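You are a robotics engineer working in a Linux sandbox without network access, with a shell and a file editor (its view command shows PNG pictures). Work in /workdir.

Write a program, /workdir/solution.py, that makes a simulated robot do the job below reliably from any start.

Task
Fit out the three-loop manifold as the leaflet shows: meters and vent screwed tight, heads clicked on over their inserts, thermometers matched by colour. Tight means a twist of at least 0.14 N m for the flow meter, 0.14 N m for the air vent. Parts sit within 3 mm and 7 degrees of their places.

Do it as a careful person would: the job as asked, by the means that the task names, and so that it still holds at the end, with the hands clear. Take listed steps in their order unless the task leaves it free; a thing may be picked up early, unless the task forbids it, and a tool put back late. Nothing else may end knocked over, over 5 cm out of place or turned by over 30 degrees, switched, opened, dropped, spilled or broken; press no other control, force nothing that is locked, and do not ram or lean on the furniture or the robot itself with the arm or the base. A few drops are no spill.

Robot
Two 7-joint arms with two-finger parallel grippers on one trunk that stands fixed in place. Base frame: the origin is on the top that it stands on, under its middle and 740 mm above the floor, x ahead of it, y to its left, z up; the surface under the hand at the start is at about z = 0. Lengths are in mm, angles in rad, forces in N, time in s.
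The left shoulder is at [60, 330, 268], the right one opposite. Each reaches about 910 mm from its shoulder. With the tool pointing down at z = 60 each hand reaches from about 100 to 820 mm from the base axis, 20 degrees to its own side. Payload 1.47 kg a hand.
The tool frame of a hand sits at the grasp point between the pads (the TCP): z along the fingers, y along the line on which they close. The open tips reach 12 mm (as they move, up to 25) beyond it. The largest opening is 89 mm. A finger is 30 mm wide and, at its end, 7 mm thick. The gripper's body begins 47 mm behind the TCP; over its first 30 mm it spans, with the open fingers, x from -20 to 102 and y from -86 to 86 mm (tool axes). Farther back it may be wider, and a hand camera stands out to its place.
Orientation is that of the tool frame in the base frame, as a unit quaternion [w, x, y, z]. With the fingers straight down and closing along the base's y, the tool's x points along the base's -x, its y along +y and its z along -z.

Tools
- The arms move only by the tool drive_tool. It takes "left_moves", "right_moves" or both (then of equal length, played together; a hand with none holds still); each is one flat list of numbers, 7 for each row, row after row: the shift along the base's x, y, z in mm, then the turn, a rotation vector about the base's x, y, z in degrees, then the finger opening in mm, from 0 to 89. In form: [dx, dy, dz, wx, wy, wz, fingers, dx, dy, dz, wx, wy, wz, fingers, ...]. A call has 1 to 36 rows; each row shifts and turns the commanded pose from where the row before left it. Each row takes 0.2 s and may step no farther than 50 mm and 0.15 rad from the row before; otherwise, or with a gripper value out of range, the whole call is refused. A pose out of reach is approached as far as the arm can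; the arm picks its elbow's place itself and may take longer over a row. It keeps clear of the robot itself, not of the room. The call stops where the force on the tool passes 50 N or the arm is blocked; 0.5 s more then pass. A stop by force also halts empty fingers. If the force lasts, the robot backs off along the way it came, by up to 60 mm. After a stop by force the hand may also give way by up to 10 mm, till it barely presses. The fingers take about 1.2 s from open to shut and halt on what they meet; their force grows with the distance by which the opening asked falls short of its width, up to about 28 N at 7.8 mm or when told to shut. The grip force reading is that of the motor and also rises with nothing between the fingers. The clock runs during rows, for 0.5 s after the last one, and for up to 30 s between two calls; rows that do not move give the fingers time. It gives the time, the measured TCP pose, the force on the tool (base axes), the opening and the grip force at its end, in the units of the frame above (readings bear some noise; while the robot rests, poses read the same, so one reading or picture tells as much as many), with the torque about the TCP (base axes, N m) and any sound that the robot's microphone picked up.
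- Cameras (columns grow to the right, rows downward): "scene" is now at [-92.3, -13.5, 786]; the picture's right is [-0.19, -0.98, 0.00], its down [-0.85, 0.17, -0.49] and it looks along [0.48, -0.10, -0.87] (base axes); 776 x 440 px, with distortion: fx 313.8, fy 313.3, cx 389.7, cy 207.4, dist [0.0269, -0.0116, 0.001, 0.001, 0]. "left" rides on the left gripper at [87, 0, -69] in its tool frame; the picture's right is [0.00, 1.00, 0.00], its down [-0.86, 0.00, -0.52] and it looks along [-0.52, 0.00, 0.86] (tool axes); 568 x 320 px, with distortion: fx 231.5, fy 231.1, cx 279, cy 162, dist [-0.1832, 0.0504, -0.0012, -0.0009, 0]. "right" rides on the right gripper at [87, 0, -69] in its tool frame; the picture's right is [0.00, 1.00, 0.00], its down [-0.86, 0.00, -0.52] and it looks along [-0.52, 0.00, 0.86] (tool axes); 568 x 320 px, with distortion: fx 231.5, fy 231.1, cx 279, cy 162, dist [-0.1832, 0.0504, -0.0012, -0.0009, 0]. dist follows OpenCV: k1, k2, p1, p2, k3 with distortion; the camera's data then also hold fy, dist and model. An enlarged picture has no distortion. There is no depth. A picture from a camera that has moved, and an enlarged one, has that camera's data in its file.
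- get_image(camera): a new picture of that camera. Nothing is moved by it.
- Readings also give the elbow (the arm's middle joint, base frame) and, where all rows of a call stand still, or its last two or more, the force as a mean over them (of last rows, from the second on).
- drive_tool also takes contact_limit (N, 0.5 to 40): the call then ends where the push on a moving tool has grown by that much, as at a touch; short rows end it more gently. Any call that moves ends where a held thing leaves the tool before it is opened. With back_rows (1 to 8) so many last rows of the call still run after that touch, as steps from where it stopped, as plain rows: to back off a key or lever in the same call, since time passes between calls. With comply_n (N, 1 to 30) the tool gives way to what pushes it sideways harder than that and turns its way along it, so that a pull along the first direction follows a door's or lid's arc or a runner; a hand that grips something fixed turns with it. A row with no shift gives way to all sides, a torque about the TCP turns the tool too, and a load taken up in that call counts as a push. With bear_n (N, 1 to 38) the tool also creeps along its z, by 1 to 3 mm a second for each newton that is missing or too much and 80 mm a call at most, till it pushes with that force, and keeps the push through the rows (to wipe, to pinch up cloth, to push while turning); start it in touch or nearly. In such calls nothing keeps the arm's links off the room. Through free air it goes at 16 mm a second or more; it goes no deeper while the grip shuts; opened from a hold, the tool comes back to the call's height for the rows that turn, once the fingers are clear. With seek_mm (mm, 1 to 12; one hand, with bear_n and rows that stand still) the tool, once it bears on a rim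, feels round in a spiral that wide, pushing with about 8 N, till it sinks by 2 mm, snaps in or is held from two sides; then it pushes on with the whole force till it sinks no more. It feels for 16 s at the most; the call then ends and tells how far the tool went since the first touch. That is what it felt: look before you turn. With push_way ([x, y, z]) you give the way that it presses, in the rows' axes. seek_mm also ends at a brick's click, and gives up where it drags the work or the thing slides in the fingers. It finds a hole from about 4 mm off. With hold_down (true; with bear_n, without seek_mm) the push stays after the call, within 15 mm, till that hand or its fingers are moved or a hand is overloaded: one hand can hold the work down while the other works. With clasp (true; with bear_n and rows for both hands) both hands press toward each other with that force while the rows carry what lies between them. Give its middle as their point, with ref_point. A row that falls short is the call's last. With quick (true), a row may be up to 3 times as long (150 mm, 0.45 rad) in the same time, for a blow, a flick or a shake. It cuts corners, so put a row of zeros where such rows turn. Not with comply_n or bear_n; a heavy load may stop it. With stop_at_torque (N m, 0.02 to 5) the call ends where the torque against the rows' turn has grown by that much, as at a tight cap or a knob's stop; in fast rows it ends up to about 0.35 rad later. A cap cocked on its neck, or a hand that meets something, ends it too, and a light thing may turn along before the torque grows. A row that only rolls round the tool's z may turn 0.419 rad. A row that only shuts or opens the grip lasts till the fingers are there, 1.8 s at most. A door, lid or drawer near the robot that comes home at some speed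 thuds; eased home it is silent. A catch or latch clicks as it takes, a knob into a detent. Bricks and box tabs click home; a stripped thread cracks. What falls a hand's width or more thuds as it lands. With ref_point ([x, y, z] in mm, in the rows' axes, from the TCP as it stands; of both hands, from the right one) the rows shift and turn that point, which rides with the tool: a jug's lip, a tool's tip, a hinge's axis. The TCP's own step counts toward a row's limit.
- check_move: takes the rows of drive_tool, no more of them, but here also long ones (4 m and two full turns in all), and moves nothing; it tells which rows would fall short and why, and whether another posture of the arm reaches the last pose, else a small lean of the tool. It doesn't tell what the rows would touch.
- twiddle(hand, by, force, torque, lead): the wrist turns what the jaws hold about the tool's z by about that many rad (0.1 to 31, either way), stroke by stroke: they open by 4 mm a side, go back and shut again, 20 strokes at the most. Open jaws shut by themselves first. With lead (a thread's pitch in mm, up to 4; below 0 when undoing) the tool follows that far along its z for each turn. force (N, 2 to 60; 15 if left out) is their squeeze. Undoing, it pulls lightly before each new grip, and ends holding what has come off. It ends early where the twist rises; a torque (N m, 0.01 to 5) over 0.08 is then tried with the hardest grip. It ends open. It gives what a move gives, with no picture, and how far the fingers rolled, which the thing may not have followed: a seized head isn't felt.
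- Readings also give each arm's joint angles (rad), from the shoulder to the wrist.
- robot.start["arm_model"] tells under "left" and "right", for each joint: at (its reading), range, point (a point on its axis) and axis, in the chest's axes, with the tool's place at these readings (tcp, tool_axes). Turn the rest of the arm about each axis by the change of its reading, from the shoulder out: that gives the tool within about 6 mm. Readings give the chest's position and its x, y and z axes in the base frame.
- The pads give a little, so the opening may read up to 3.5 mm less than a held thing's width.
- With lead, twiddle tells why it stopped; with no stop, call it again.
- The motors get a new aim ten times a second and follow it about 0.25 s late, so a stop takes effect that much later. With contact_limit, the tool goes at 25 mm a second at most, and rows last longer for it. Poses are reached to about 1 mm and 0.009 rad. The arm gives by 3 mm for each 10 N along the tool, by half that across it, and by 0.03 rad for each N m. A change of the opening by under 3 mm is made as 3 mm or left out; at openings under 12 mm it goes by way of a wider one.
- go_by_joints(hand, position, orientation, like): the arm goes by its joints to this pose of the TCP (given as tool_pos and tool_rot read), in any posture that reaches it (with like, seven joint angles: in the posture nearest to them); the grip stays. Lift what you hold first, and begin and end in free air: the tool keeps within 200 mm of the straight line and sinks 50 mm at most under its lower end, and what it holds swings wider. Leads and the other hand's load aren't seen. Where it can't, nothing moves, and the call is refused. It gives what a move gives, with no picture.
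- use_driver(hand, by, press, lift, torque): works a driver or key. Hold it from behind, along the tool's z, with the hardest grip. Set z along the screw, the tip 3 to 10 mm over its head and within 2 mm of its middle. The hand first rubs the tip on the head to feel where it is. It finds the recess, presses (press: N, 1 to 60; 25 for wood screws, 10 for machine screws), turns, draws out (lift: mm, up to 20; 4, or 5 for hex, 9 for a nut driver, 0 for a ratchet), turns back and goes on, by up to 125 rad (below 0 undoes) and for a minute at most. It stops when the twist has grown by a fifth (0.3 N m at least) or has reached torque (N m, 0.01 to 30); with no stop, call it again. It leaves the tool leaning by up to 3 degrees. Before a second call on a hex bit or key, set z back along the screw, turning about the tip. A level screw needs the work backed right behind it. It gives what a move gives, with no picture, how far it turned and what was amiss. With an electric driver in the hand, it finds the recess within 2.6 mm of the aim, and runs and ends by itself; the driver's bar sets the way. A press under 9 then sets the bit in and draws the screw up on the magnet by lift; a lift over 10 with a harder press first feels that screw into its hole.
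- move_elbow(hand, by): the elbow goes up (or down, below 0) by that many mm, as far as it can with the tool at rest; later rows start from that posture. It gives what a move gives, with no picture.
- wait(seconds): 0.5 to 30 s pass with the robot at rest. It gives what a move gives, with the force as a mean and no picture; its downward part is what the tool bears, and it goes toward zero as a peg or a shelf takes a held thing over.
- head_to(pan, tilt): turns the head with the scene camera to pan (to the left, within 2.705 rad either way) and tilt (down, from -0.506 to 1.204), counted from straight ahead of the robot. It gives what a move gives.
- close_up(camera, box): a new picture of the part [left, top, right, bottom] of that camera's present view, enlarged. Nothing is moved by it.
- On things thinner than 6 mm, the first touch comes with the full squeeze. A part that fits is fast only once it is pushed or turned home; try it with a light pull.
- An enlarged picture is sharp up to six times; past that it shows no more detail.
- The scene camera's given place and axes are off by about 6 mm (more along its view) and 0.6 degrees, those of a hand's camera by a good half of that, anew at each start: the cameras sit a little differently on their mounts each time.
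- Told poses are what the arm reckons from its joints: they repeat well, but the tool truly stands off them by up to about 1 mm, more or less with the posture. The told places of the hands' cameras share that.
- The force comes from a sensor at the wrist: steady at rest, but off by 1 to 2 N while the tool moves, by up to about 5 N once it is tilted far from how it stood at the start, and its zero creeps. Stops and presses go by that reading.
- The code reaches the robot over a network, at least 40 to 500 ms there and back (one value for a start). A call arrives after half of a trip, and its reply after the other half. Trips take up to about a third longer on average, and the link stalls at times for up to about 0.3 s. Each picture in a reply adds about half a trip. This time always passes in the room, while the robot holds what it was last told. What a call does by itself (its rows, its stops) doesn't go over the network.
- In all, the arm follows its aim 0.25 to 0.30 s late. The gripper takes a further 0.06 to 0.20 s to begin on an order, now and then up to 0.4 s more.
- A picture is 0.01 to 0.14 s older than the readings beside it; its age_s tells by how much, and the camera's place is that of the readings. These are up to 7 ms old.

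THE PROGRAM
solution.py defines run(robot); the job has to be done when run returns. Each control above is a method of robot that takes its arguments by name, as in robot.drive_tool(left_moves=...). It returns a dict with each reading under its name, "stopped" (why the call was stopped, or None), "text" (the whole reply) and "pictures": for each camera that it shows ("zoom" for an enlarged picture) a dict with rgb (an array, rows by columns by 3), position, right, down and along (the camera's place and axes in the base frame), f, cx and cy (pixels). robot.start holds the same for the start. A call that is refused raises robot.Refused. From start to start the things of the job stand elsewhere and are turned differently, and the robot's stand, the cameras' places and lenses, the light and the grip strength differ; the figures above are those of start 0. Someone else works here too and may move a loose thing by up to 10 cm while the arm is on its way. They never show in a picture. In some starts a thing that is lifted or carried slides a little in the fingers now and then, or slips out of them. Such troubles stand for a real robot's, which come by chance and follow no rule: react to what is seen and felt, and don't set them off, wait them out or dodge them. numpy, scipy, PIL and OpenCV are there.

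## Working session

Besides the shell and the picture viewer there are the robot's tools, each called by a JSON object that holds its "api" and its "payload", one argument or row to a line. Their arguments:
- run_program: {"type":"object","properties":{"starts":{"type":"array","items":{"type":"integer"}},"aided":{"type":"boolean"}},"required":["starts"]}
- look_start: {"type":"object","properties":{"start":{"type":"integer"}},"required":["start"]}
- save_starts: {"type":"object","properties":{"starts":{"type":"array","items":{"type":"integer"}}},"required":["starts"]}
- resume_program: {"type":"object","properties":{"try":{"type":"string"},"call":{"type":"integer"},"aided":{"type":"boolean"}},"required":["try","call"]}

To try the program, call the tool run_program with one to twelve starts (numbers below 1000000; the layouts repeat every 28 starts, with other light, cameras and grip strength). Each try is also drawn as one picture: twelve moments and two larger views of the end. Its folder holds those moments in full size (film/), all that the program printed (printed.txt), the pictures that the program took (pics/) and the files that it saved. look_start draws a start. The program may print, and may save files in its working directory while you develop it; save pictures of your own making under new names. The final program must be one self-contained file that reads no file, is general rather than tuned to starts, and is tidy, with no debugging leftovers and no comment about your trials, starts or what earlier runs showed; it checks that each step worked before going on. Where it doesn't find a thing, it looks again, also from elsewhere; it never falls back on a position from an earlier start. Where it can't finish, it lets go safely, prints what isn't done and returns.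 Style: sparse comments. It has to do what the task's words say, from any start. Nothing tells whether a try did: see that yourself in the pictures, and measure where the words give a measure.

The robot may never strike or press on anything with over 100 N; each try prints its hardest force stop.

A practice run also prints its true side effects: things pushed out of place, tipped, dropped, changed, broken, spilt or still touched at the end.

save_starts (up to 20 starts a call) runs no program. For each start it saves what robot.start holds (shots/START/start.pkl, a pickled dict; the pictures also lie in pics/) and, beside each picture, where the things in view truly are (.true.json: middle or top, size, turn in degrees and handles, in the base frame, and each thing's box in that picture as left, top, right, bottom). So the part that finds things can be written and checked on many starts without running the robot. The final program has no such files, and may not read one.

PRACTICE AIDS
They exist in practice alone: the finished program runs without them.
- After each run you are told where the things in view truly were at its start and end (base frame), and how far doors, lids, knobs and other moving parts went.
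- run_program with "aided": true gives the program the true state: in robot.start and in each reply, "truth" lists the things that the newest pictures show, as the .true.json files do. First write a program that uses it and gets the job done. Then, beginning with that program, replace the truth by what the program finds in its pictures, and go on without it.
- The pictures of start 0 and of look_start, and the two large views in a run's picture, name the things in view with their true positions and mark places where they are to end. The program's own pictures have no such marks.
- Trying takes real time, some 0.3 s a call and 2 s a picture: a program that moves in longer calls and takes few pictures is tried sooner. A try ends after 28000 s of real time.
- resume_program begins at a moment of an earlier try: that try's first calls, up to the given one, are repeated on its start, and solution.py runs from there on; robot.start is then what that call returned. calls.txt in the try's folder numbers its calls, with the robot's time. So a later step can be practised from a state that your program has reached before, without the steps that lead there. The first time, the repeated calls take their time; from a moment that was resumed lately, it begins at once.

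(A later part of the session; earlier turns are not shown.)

```bash
cd /workdir && ls -la . src dev runs && wc -l src/*.py
```

```text
.:
total 92
drwxr-xr-x  8 agent agent  4096 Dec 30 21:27 .
drwxr-xr-x 22 root  root   4096 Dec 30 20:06 ..
drwxr-xr-x  2 agent agent  4096 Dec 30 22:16 dev
-rw-r--r--  1 agent agent   623 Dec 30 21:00 mont.py
drwxr-xr-x  2 agent agent  4096 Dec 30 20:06 pics
drwxr-xr-x 25 agent agent  4096 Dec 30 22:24 runs
drwxr-xr-x 30 agent agent  4096 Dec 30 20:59 shots
-rw-r--r--  1 agent agent 46907 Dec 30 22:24 solution.py
drwxr-xr-x  2 agent agent  4096 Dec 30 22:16 src
drwxr-xr-x  3 agent agent  4096 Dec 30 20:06 start0
-rw-r--r--  1 agent agent   522 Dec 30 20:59 tab.py

dev:
total 64
drwxr-xr-x 2 agent agent 4096 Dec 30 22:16 .
drwxr-xr-x 8 agent agent 4096 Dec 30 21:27 ..
-rw-r--r-- 1 agent agent 2535 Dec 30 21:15 base0.py
-rw-r--r-- 1 agent agent  225 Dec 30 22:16 build.py
-rw-r--r-- 1 agent agent  703 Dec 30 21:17 col0.py
-rw-r--r-- 1 agent agent 2956 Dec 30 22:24 collect.py
-rw-r--r-- 1 agent agent 1296 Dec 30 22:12 dims.py
-rw-r--r-- 1 agent agent 1475 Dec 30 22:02 exp0.py
-rw-r--r-- 1 agent agent 1729 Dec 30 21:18 find0.py
-rw-r--r-- 1 agent agent 1827 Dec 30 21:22 fitman.py
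-rw-r--r-- 1 agent agent 1807 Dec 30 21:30 fitman2.py
-rw-r--r-- 1 agent agent 3046 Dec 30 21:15 kin0.py
-rwxr-xr-x 1 agent agent  151 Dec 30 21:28 mk.sh
-rw-r--r-- 1 agent agent 3420 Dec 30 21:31 ringt.py
-rw-r--r-- 1 agent agent 2247 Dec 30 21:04 tri.py
-rw-r--r-- 1 agent agent 1847 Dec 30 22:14 util.py

runs:
total 100
drwxr-xr-x 25 agent agent 4096 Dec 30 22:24 .
drwxr-xr-x  8 agent agent 4096 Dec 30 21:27 ..
drwxr-xr-x  3 agent agent 4096 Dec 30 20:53 002_start1
drwxr-xr-x  4 agent agent 4096 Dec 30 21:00 004_start0
drwxr-xr-x  4 agent agent 4096 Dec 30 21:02 005_start1
drwxr-xr-x  4 agent agent 4096 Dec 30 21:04 006_start1
drwxr-xr-x  4 agent agent 4096 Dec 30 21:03 006_start3
drwxr-xr-x  4 agent agent 4096 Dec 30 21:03 006_start8
drwxr-xr-x  4 agent agent 4096 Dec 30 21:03 006_start9
drwxr-xr-x  4 agent agent 4096 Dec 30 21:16 007_start0
drwxr-xr-x  4 agent agent 4096 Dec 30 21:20 008_start24
drwxr-xr-x  4 agent agent 4096 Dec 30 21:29 009_start22
drwxr-xr-x  4 agent agent 4096 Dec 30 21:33 010_start22
drwxr-xr-x  4 agent agent 4096 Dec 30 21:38 011_start22
drwxr-xr-x  4 agent agent 4096 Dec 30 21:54 012_start22
drwxr-xr-x  4 agent agent 4096 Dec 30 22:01 013_start22
drwxr-xr-x  4 agent agent 4096 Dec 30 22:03 014_start22
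drwxr-xr-x  4 agent agent 4096 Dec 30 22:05 015_start22
drwxr-xr-x  4 agent agent 4096 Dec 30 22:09 016_start22
drwxr-xr-x  4 agent agent 4096 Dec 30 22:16 017_start20
drwxr-xr-x  4 agent agent 4096 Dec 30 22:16 017_start24
drwxr-xr-x  4 agent agent 4096 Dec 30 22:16 017_start9
drwxr-xr-x  4 agent agent 4096 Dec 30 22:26 018_start20
drwxr-xr-x  4 agent agent 4096 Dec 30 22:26 018_start24
drwxr-xr-x  4 agent agent 4096 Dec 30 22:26 018_start9

src:
total 64
drwxr-xr-x 2 agent agent  4096 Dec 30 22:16 .
drwxr-xr-x 8 agent agent  4096 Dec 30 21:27 ..
-rw-r--r-- 1 agent agent  9218 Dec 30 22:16 1_base.py
-rw-r--r-- 1 agent agent  3454 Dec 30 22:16 2_kit.py
-rw-r--r-- 1 agent agent 10107 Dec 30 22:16 3_view.py
-rw-r--r-- 1 agent agent  6561 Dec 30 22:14 4_body.py
-rw-r--r-- 1 agent agent 10324 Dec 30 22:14 5_motion.py
-rw-r--r-- 1 agent agent  4285 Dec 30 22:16 6_scene.py
  226 src/1_base.py
   72 src/2_kit.py
  203 src/3_view.py
  129 src/4_body.py
  213 src/5_motion.py
   84 src/6_scene.py
  927 total
```

```bash
cd /workdir && cat src/1_base.py src/2_kit.py src/3_view.py
```

```text
"""Fits out the three-loop manifold: meters, vent, inserts, heads, thermometers.

Lengths are in mm, angles in rad. Parts are found and measured by fitting their
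shapes to camera pictures; a part that lies is stood up first, then taken from
above and set into its port.
"""
import re
from dataclasses import dataclass, field

import cv2
import numpy as np
from scipy.optimize import least_squares
from scipy.spatial.transform import Rotation

HANDS = ("left", "right")
X, Y, Z = np.eye(3)
DOWN = np.diag([-1.0, 1.0, -1.0])
rad = np.radians
norm = np.linalg.norm


class Trouble(Exception):
    """A step did not work; the caller looks again and tries anew."""


# ---------------------------------------------------------------- geometry

def vec(*values):
    return np.array(values, float)


def unit(v):
    return v / np.maximum(norm(v, axis=-1, keepdims=True), 1e-9)


def turn(rotvec):
    return Rotation.from_rotvec(rotvec).as_matrix()


def rotvec(R):
    return Rotation.from_matrix(R).as_rotvec()


def spin(axis, angle):
    """Rotations about y (axis 1) or z (axis 2) for an array of angles."""
    angle = np.asarray(angle, float)
    c, s = np.cos(angle), np.sin(angle)
    one, nil = np.ones_like(c), np.zeros_like(c)
    if axis == 2:
        cells = [c, -s, nil, s, c, nil, nil, nil, one]
    else:
        cells = [c, nil, s, nil, one, nil, -s, nil, c]
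    return np.stack(cells, -1).reshape(angle.shape + (3, 3))


def between(a, b):
    """The least rotation that takes unit vector a to unit vector b."""
    normal = np.cross(a, b)
    if norm(normal) < 1e-9:
        return np.eye(3) if a @ b > 0 else turn(np.pi * unit(np.cross(a, vec(0.6, 0.8, 0.01))))
    return turn(unit(normal) * np.arctan2(norm(normal), a @ b))


def angle_of(a, b):
    return np.arccos(np.clip(a @ b, -1, 1))


def heading(azimuth, tilt):
    return vec(np.sin(tilt) * np.cos(azimuth), np.sin(tilt) * np.sin(azimuth), np.cos(tilt))


def grid(*axes):
    return np.stack(np.meshgrid(*axes, indexing="ij"), -1).reshape(-1, len(axes)).astype(float)


def sigmoid(x):
    return 0.5 + 0.5 * np.tanh(0.5 * x)


class Shape:
    """A box, or a cylinder about its own z, with a signed distance."""

    def __init__(self, centre, R, half, is_round=False):
        self.centre, self.R = np.asarray(centre, float), R
        self.half, self.is_round = np.asarray(half, float), is_round
        self.extent = np.abs(R) @ self.half

    def moved(self, p, R):
        return Shape(p + R @ self.centre, R @ self.R, self.half, self.is_round)

    def distance(self, points):
        q = np.abs((points - self.centre) @ self.R)
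        if self.is_round:
            d = np.stack([np.hypot(q[:, 0], q[:, 1]), q[:, 2]], 1) - self.half[1:]
        else:
            d = q - self.half
        return norm(np.maximum(d, 0), axis=1) + np.minimum(d.max(1), 0)


def box(xs, ys, zs):
    bounds = np.sort(np.array([xs, ys, zs], float))
    return Shape(bounds.mean(1), np.eye(3), np.diff(bounds)[:, 0] / 2)


def rod(a, b, radius):
    a, b = np.asarray(a, float), np.asarray(b, float)
    return Shape((a + b) / 2, between(Z, unit(b - a)), (radius, radius, norm(b - a) / 2), True)


def distance(shapes, points, limit):
    """Signed distance of points (..., 3) to the nearest shape, capped at limit."""
    flat = points.reshape(-1, 3)
    result = np.full(len(flat), float(limit))
    if len(flat):
        low, high = flat.min(0), flat.max(0)
        x, y, z = np.ascontiguousarray(flat.T)
        for shape in shapes:
            a, b = shape.centre - shape.extent - limit, shape.centre + shape.extent + limit
            if (a > high).any() or (b < low).any():
                continue
            near = np.flatnonzero((z < b[2]) & (y > a[1]) & (y < b[1]) & (x > a[0]) & (x < b[0]))
            if len(near):
                result[near] = np.minimum(result[near], shape.distance(flat[near]))
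    return result.reshape(points.shape[:-1])


def hidden(shapes, points, eye, margin=0.0, start=2.0, reach=160.0, count=28):
    """Which points have one of the shapes between them and the eye."""
    steps = np.geomspace(start + 6, reach, count) - 6
    rays = points[:, None] + unit(eye - points)[:, None] * steps[:, None]
    return (distance(shapes, rays, max(margin, 0) + 1) < margin).any(1)


# ---------------------------------------------------------------- the kit

BRASS, RED, BLUE, PALE, DARK, WOOD, TABLE = range(7)


class Lathe:
    """A turned part: tiers (from, to, radius, lower and upper chamfer, colour) along z."""

    def __init__(self, tiers, face=None, seams=()):
        self.tiers, self.face, self.seams = tiers, face, seams
        self.length = tiers[-1][1]
        self.radius = max(tier[2] for tier in tiers)
        self.shapes = [rod(Z * z0, Z * z1, r) for z0, z1, r, *_ in tiers]
        line, colours = [(0, 0)], []
        for k, (z0, z1, r, low, high, colour) in enumerate(tiers):
            ledge = tiers[k - 1][5] if k and tiers[k - 1][2] > r else colour
            corners = [(r - low, z0), (r, z0 + low), (r, z1 - high), (r - high, z1)]
            for corner, paint in zip(corners, (ledge, colour, colour, colour)):
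                if corner != line[-1]:
                    line.append(corner)
                    colours.append(paint)
        for r, paint in ([(face[0], colour), (0, face[1])] if face else [(0, colour)]):
            line.append((r, self.length))
            colours.append(paint)
        self.line, self.colours = np.array(line, float), colours
        self.slopes = unit(np.diff(self.line, axis=0))

    def contains(self, points, margin):
        radius = np.interp(points[..., 2], self.line[:, 1] + 1e-6 * np.arange(len(self.line)), self.line[:, 0])
        return np.hypot(points[..., 0], points[..., 1]) < radius - margin

    def surface(self, step):
        """Points on the outside of the part."""
        rings = []
        for z0, z1, r, *_ in self.tiers:
            angles = np.linspace(0, 2 * np.pi, max(6, int(2 * np.pi * r / step)), endpoint=False)
            a, z = grid(angles, np.linspace(z0, z1, int((z1 - z0) / step) + 2)).T
            rings.append(np.stack([r * np.cos(a), r * np.sin(a), z], 1))
        return np.vstack(rings)

    def outline(self, eye, step):
        """Edges seen from the eye: points, tangents, ways to their own side, colours."""
        rho, phi = np.hypot(eye[0], eye[1]), np.arctan2(eye[1], eye[0])
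        found = []

        def add(r, z, angle, tangent, inward, colour):
            out = np.stack([np.cos(angle), np.sin(angle), 0 * angle], 1)
            frame = np.stack([out, np.cross(Z, out), 0 * out + Z], 1)
            points = out * np.reshape(r, (-1, 1)) + Z * np.reshape(z, (-1, 1))
            found.append((points, tangent @ frame, inward @ frame, np.full(len(out), colour)))

        for k, (dr, dz) in enumerate(self.slopes):
            (r0, z0), (r1, z1) = self.line[k:k + 2]
            lift = dz * r0 + dr * (eye[2] - z0)
            if z1 - z0 > 2.5 and abs(lift) < dz * rho:
                t = np.linspace(0.1, 0.9, int((z1 - z0) / step) + 1)
                for side in (1, -1):
                    angle = phi + side * np.arccos(lift / (dz * rho)) + 0 * t
                    add(r0 + t * (r1 - r0), z0 + t * (z1 - z0), angle, vec(dr, 0, dz), -X, self.colours[k])
            if k == 0:
                continue
            pr, pz = self.slopes[k - 1]
            angle = np.linspace(0, 2 * np.pi, int(2 * np.pi * r0 / step) + 6, endpoint=False)
            before, after = (b * (rho * np.cos(angle - phi) - r0) > a * (eye[2] - z0)
                             for a, b in ((pr, pz), (dr, dz)))
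            convex = pr * dz - pz * dr > 1e-6
            border = before & after & (self.colours[k - 1] != self.colours[k] or z0 in self.seams)
            add(r0, z0, angle[border | (convex & before & ~after)], Y, -vec(pr, 0, pz), self.colours[k - 1])
            add(r0, z0, angle[convex & after & ~before], Y, vec(dr, 0, dz), self.colours[k])
        edges = [np.concatenate(column) for column in zip(*found)]
        rays = edges[0][:, None] + unit(eye - edges[0])[:, None] * np.geomspace(1, 70, 24)[:, None]
        seen = ~self.contains(rays, 0.3).any(1)
        return [column[seen] for column in edges]


class Wires:
    """Fixed edges: circles that face up and straight lines."""

    def __init__(self, circles=(), lines=(), shapes=()):
        self.circles, self.lines, self.shapes = circles, lines, shapes

    def outline(self, eye, step):
        found = []
        for centre, r, side, colour in self.circles:
            angle = np.linspace(0, 2 * np.pi, int(2 * np.pi * r / step) + 6, endpoint=False)
            out = np.stack([np.cos(angle), np.sin(angle), 0 * angle], 1)
            found.append((centre + r * out, np.cross(Z, out), side * out, np.full(len(out), colour)))
        for a, b, inward, colour in self.lines:
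            t = np.linspace(0.04, 0.96, int(norm(b - a) / step / 3) + 3)[:, None]
            found.append((a + t * (b - a), unit(b - a) + 0 * t, inward + 0 * t, np.full(len(t), colour)))
        edges = [np.concatenate(column) for column in zip(*found)]
        seen = ~hidden(self.shapes, edges[0], eye, -0.5)
        return [column[seen] for column in edges]


@dataclass(eq=False)
class Kind:
    name: str
    body: Lathe
    colour: int     # what it is spotted by
    grips: tuple    # stretches (from, to, radius) that may be gripped, the best first
    tilts: tuple    # degrees from upright at which it rests on a level top
    sunk: float     # depth at which it stands in its holder
    entry: float    # depth under the port's mouth at which it rests before it is fastened
    seat: float     # the same when it is home


def dial(name, colour):
    body = Lathe([(0, 20, 3.7, 1, 0, PALE), (20, 35, 20, 1.5, 1.5, colour)], face=(16.3, PALE))
    return Kind(name, body, colour, ((21.5, 33.5, 20),), (0, 50, 90, 180), 19.5, 20, 20)


METER = Kind("flow meter", Lathe([(0, 10, 6.7, 1, 0, BRASS), (10, 27, 14, 1.5, 1.5, RED), (27, 62, 7, 0, 1.5, PALE)]),
             RED, ((11.5, 25.5, 14), (29, 60, 7)), (0, 54, 82, 90, 100, 180), 10, 5.5, 10)
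VENT = Kind("air vent", Lathe([(0, 10, 5.5, 1, 0, BRASS), (10, 50, 16, 1.5, 1.5, BRASS), (50, 60, 4.5, 0, 1, DARK)]),
            BRASS, ((11.5, 48.5, 16),), (0, 75, 90, 105), 10, 5.5, 10)
INSERT = Kind("valve insert", Lathe([(0, 12, 7, 1.2, 0, BRASS), (12, 26, 11.6, 1.5, 1.5, BRASS), (26, 30, 1.6, 0, 0.3, PALE)]),
              BRASS, ((13.5, 24.5, 11.6),), (0, 67, 90, 157), 12, 2.5, 12)
HEAD = Kind("actuator head", Lathe([(0, 2, 20, 1, 0, PALE), (2, 9, 20, 0, 0, PALE), (9, 53, 20, 0, 1.5, PALE),
                                    (53, 54, 8, 0, 0, BLUE)], seams=(2, 9)),
            PALE, ((2, 51, 20),), (0, 90, 180), 0, 5.5, 13.5)
RED_DIAL, BLUE_DIAL = dial("red thermometer", RED), dial("blue thermometer", BLUE)
KINDS = (METER, VENT, INSERT, HEAD, RED_DIAL, BLUE_DIAL)

# The manifold's frame lies on the table under its middle loop, with x from the return to the flow bar.
LOOPS = (65, 0, -65)
PORTS = ([(METER, vec(46, y, 94.5)) for y in LOOPS] + [(VENT, vec(46, -127.7, 94.5))]
         + [(kind, vec(-46, y, 77.5)) for kind in (INSERT, HEAD) for y in LOOPS]
         + [(RED_DIAL, vec(46, 137, 100.3)), (BLUE_DIAL, vec(-46, 137, 80.3))])
RIMS = {METER: (12.2, 9.0), VENT: (10.6, 7.5), INSERT: (12.5, 8.4), RED_DIAL: (8.8, 5.4), BLUE_DIAL: (8.8, 5.4)}
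BOARD = box((-99, 99), (-180.5, 229), (0, 12))
HOLDERS = (vec(60, 85, 12), vec(25, 115, 12))
LEAFLET = vec(96.5, 210, 265)


def manifold_shapes():
    shapes = [BOARD] + [box((-86, 86), (y - 11, y + 11), (10, 15.5)) for y in (-97.5, 101)]
    for x, z, foot in ((46, 65, 6), (-46, 45, 4)):
        shapes += [box((x - 16, x + 16), (-151.5, 163), (z - 16, z + 16)), rod((x, -161, z), (x, 219, z), 14),
                   rod((x, 163, z), (x, 174, z), 16), box((x - 21, x + 21), (192, 206), (z + 10, z + 33))]
        shapes += [box((x - 16, x + 16), (y - 11, y + 11), (10, z)) for y in (-97.5, 101)]
        shapes += [rod((x, y, z), (x - 37, y, z), 10.5) for y in LOOPS]
        shapes += [rod((x, y, z), (x, y, z + 16 + foot), 16 if x < 0 else 14.5) for y in LOOPS]
    return shapes + [rod(mouth - 25 * Z, mouth, RIMS[kind][0]) for kind, mouth in PORTS if kind in RIMS]


@dataclass(eq=False)
class Part:
    kind: Kind
    p: np.ndarray
    axis: np.ndarray
    score: float = 0.0
    failures: int = 0

    @property
    def R(self):
        return between(Z, self.axis)

    @property
    def middle(self):
        return self.p + self.axis * self.kind.body.length / 2

    @property
    def shapes(self):
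        return [shape.moved(self.p, self.R) for shape in self.kind.body.shapes]


# ---------------------------------------------------------------- pictures

class View:
    """An undistorted picture with its camera and a map for each colour of the kit."""

    def __init__(self, picture, camera, gain, mount, blinds=()):
        self.camera, self.blinds = camera, list(blinds)
        axes = np.stack([picture["right"], picture["down"], picture["along"]], 1)
        self.told = np.array(picture["position"], float), turn(rotvec(axes))
        self.f, self.centre = picture["f"], vec(picture["cx"], picture["cy"])
        self.raw = picture["rgb"]
        self.size = vec(self.raw.shape[1], self.raw.shape[0])
        self.remount(mount)
        self.balance(gain)

    def mounted(self, mount):
        p, R = self.told
        return p + R @ mount[:3], R @ turn(mount[3:])

    def remount(self, mount):
        self.eye, self.R = self.mounted(mount)

    def balance(self, gain):
        self.image = (self.raw + np.float32(4)) * np.asarray(gain, np.float32)
        soft = cv2.GaussianBlur(self.image, (0, 0), 0.8)
        r, g, b = np.log(soft).transpose(2, 0, 1)
        u, v = r - g, b - g
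        lit = sigmoid((soft.max(2) - 42) / 5)
        blue = sigmoid((v - u - 0.68) / 0.07)
        red = sigmoid((u - 0.62) / 0.07) * sigmoid((v + 0.5) / 0.08)
        brass = sigmoid((-v - 0.58) / 0.04) * (1 - red)
        neutral = sigmoid((v - u + 0.2) / 0.035) * (1 - blue)
        warm = (1 - neutral) * (1 - blue) * (1 - red) * (1 - brass) * sigmoid((u - 0.03) / 0.03)
        wood = sigmoid((-v - 0.33) / 0.025)
        self.maps = np.stack([brass, red, blue, neutral * lit, neutral * sigmoid((75 - soft[..., 1]) / 8),
                              warm * wood, warm * (1 - wood)]).astype(np.float32)

    def project(self, points, pose=None):
        eye, R = pose or (self.eye, self.R)
        local = (points - eye) @ R
        return self.centre + self.f * local[..., :2] / np.maximum(local[..., 2:], 1)

    def scale(self, point):
        """Pixels per mm at a point."""
        return self.f / max((point - self.eye) @ self.R[:, 2], 1)

    def shows(self, uv, border=0.0):
        return ((uv >= border) & (uv <= self.size - 1 - border)).all(-1)

    def on_level(self, uv, z):
        """Where the rays through these pixels meet the height z."""
        slope = (np.asarray(uv, float) - self.centre) / self.f
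        rays = slope @ self.R[:, :2].T + self.R[:, 2]
        return self.eye + rays * ((z - self.eye[2]) / np.minimum(rays[..., 2:], -1e-3))

    def share(self, colour, points):
        """How much each point's pixel looks like the colour; 0 outside the picture."""
        uv = self.project(points)
        u, v = np.moveaxis(np.clip(uv.round(), 0, self.size - 1).astype(int), -1, 0)
        return self.maps[colour][v, u] * self.shows(uv)


def sample(image, uv):
    uv = uv.astype(np.float32)
    return cv2.remap(image, uv[..., 0], uv[..., 1], cv2.INTER_LINEAR, borderMode=cv2.BORDER_REPLICATE)


def summit(left, mid, right):
    """Where the parabola through three values peaks, in steps from the middle one."""
    return np.clip((right - left) / (4 * mid - 2 * left - 2 * right + 1e-9), -1, 1)


def correlate(image, kernel):
    return cv2.matchTemplate(image.astype(np.float32), kernel.astype(np.float32), cv2.TM_CCORR)


def table_gain(view, spots):
    """The colour gains that bring the table, the commonest warm colour at these spots, to its usual shade."""
    uv = view.project(spots)
    colours = sample(cv2.blur(view.raw + np.float32(4), (3, 3)), uv[view.shows(uv)][None])[0]
    hues = np.log(colours[:, [0, 2]] / colours[:, 1:2])
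    alike = norm(hues[:, None] - hues, axis=2) < 0.04
    warmth = hues[:, 0] - hues[:, 1]
    typical = np.argmax(alike.sum(1) * (0.01 + (warmth > 0.12) * (warmth < 0.62)))
    return vec(104, 84, 68) / np.median(colours[alike[typical]], 0)


def find_rim(view, centre, radii, span, grain=1 / 3):
    """Looks for a flat, level ring near a place: where it is and how well it matches."""
    count, half = int((radii[0] + span + 2) / grain), int((radii[0] + 1.5) / grain)
    ticks = grain * np.arange(-count, count + 1)
    uv = view.project(centre + grid(ticks, ticks, [0])).reshape(len(ticks), -1, 2)
    patch = cv2.GaussianBlur(sample(view.image, uv), (0, 0), 1.0)
    gx, gy = (np.gradient(patch, grain, axis=k) / (patch.mean(2, keepdims=True) + 30) for k in (0, 1))
    xx, yy, xy = (gx * gx).sum(2), (gy * gy).sum(2), (gx * gy).sum(2)
    size = np.sqrt(xx + yy) + 1e-6
    weight = view.shows(uv, 1) / (size * (size + 0.15))
    x, y = np.meshgrid(*[grain * np.arange(-half, half + 1)] * 2, indexing="ij")
    outer, inner, flat = (np.exp(-0.5 * ((np.hypot(x, y) - r) / 0.3) ** 2) for r in (*radii, np.mean(radii)))
    edges, angle = outer / outer.sum() + inner / inner.sum(), 2 * np.arctan2(y, x)
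    score = (correlate((xx - yy) * weight, edges * np.cos(angle)) + correlate(2 * xy * weight, edges * np.sin(angle))
             - correlate((xx + yy) * weight, flat / flat.sum()))
    i, j = np.add(np.unravel_index(score[1:-1, 1:-1].argmax(), np.subtract(score.shape, 2)), 1)
    offset = vec(i + summit(*score[i - 1:i + 2, j]), j + summit(*score[i, j - 1:j + 2])) + half - count
    return centre + grain * vec(*offset, 0), score[i, j]


def edge_candidates(view, uv, normals, colours, span):
    """Colour steps within span pixels along each normal: their places and strengths."""
    pitch = max(0.6, span / 14)
    offsets = pitch * np.arange(-int(span / pitch) - 2, int(span / pitch) + 3)
    line = uv[:, None] + normals[:, None] * offsets[:, None]
    across = normals[:, None, ::-1] * vec(1, -1) * max(1.0, pitch)
    soft = cv2.GaussianBlur(view.image, (0, 0), max(0.7, 0.6 * pitch))
    profile = sum(sample(soft, line + k * across) for k in (-1, 0, 1)) / 3
    step = norm(profile[:, 2:] - profile[:, :-2], axis=2)
    left, mid, right = step[:, :-2], step[:, 1:-1], step[:, 2:]
    peak = (mid >= left) & (mid > right)
    places = offsets[2:-2] + pitch * np.where(peak, summit(left, mid, right), 0)
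    mid = mid / (profile[:, 2:-2].mean(2) + 25)
    match = np.zeros(mid.shape)
    reach = normals[:, None] * max(2.0, 1.3 * pitch)
    for colour in np.unique(colours):
        own = colours == colour
        inner = sample(view.maps[colour], line[own, 2:-2] - reach[own])
        outer = sample(view.maps[colour], line[own, 2:-2] + reach[own])
        match[own] = inner * (1 - 0.55 * outer)
    strength = peak * mid ** 2 / (mid ** 2 + 0.09 ** 2) * (0.2 + 0.8 * match)
    return places, strength * view.shows(line[:, 2:-2], 1)


@dataclass
class Fit:
    x: np.ndarray
    support: float
    count: int
    spread: np.ndarray
    shifts: np.ndarray


def fit_edges(body, views, pose_of, x, sigma, spans, camera_of=None, blinds=(), step=1.5, slack=0.4):
    """Moves the parameters x until the body's edges lie on colour steps in all views.

    pose_of(x) places the body, camera_of(x, view) the cameras. The start of x is also
    its prior, with deviations sigma. Each view may be off sideways by about slack.
    """
    camera_of = camera_of or (lambda _, view: None)
    size = len(x)
    prior = np.concatenate([x, np.zeros(2 * len(views))])
    sigma = np.concatenate([sigma, np.full(2 * len(views), slack)])
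    state = prior.copy()
    result = Fit(x, 0.0, 0, sigma[:size], state[size:])
    for span in spans:
        p, R = pose_of(state[:size])
        nudged = [state[:size] + 1e-3 * sigma[k] * np.eye(size)[k] for k in range(size)]
        poses = [pose_of(other) for other in nudged]
        tracks = []
        for k, view in enumerate(views):
            camera = camera_of(state[:size], view)
            local, tangents, inward, colours = body.outline((view.eye - p) @ R, step)
            points = p + local @ R.T
            uv = view.project(points, camera)
            keep = view.shows(uv, 3)
            keep[keep] = ~hidden(view.blinds, points[keep], view.eye, 1.0, 0.5, norm(view.eye - p), 60)
            keep[keep] = ~hidden(blinds, points[keep], view.eye, -0.5)
            if keep.sum() < 6:
                continue
            local, points, uv = local[keep], points[keep], uv[keep]
            normals = unit(view.project(points + 0.1 * tangents[keep] @ R.T, camera) - uv)[:, ::-1] * vec(1, -1)
            own_side = view.project(points + 0.1 * inward[keep] @ R.T, camera) - uv
            normals *= np.where((normals * own_side).sum(1) > 0, -1, 1)[:, None]
            scale = view.scale(points.mean(0))
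            J = np.zeros((len(uv), len(state)))
            for j, (pj, Rj) in enumerate(poses):
                moved = view.project(pj + local @ Rj.T, camera_of(nudged[j], view)) - uv
                J[:, j] = (moved * normals).sum(1) / (scale * 1e-3 * sigma[j])
            J[:, size + 2 * k:size + 2 * k + 2] = normals
            uv = uv + scale * state[size + 2 * k:size + 2 * k + 2]
            places, strength = edge_candidates(view, uv, normals, colours[keep], max(span * scale, 2.5))
            tracks.append((J, places / scale, strength, max(0.25, 0.7 / scale)))
        if not tracks:
            break
        delta = np.zeros(len(state))
        for width in np.geomspace(span / 2, span / 6, 6):
            H = np.diag(sigma ** -2.0)
            g = (prior - state) / sigma ** 2
            support = []
            for J, places, strength, grain in tracks:
                miss = places - (J @ delta)[:, None]
                weight = strength * np.exp(-0.5 * (miss / max(width, grain)) ** 2)
                share = weight / (weight.sum(1, keepdims=True) + 0.15)
                trust = 0.25 / (grain ** 2 + 0.1 * width ** 2)
                H += trust * (J.T * share.sum(1)) @ J
                g += trust * J.T @ (share * places).sum(1)
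                support.append((strength * np.exp(-0.5 * (miss / (1.6 * grain)) ** 2)).max(1))
            delta = np.linalg.solve(H, g)
        state += delta
        support = np.concatenate(support)
        spread = np.sqrt(np.diag(np.linalg.inv(H)))
        result = Fit(state[:size].copy(), support.mean(), len(support), spread[:size], state[size:].copy())
    return result
```

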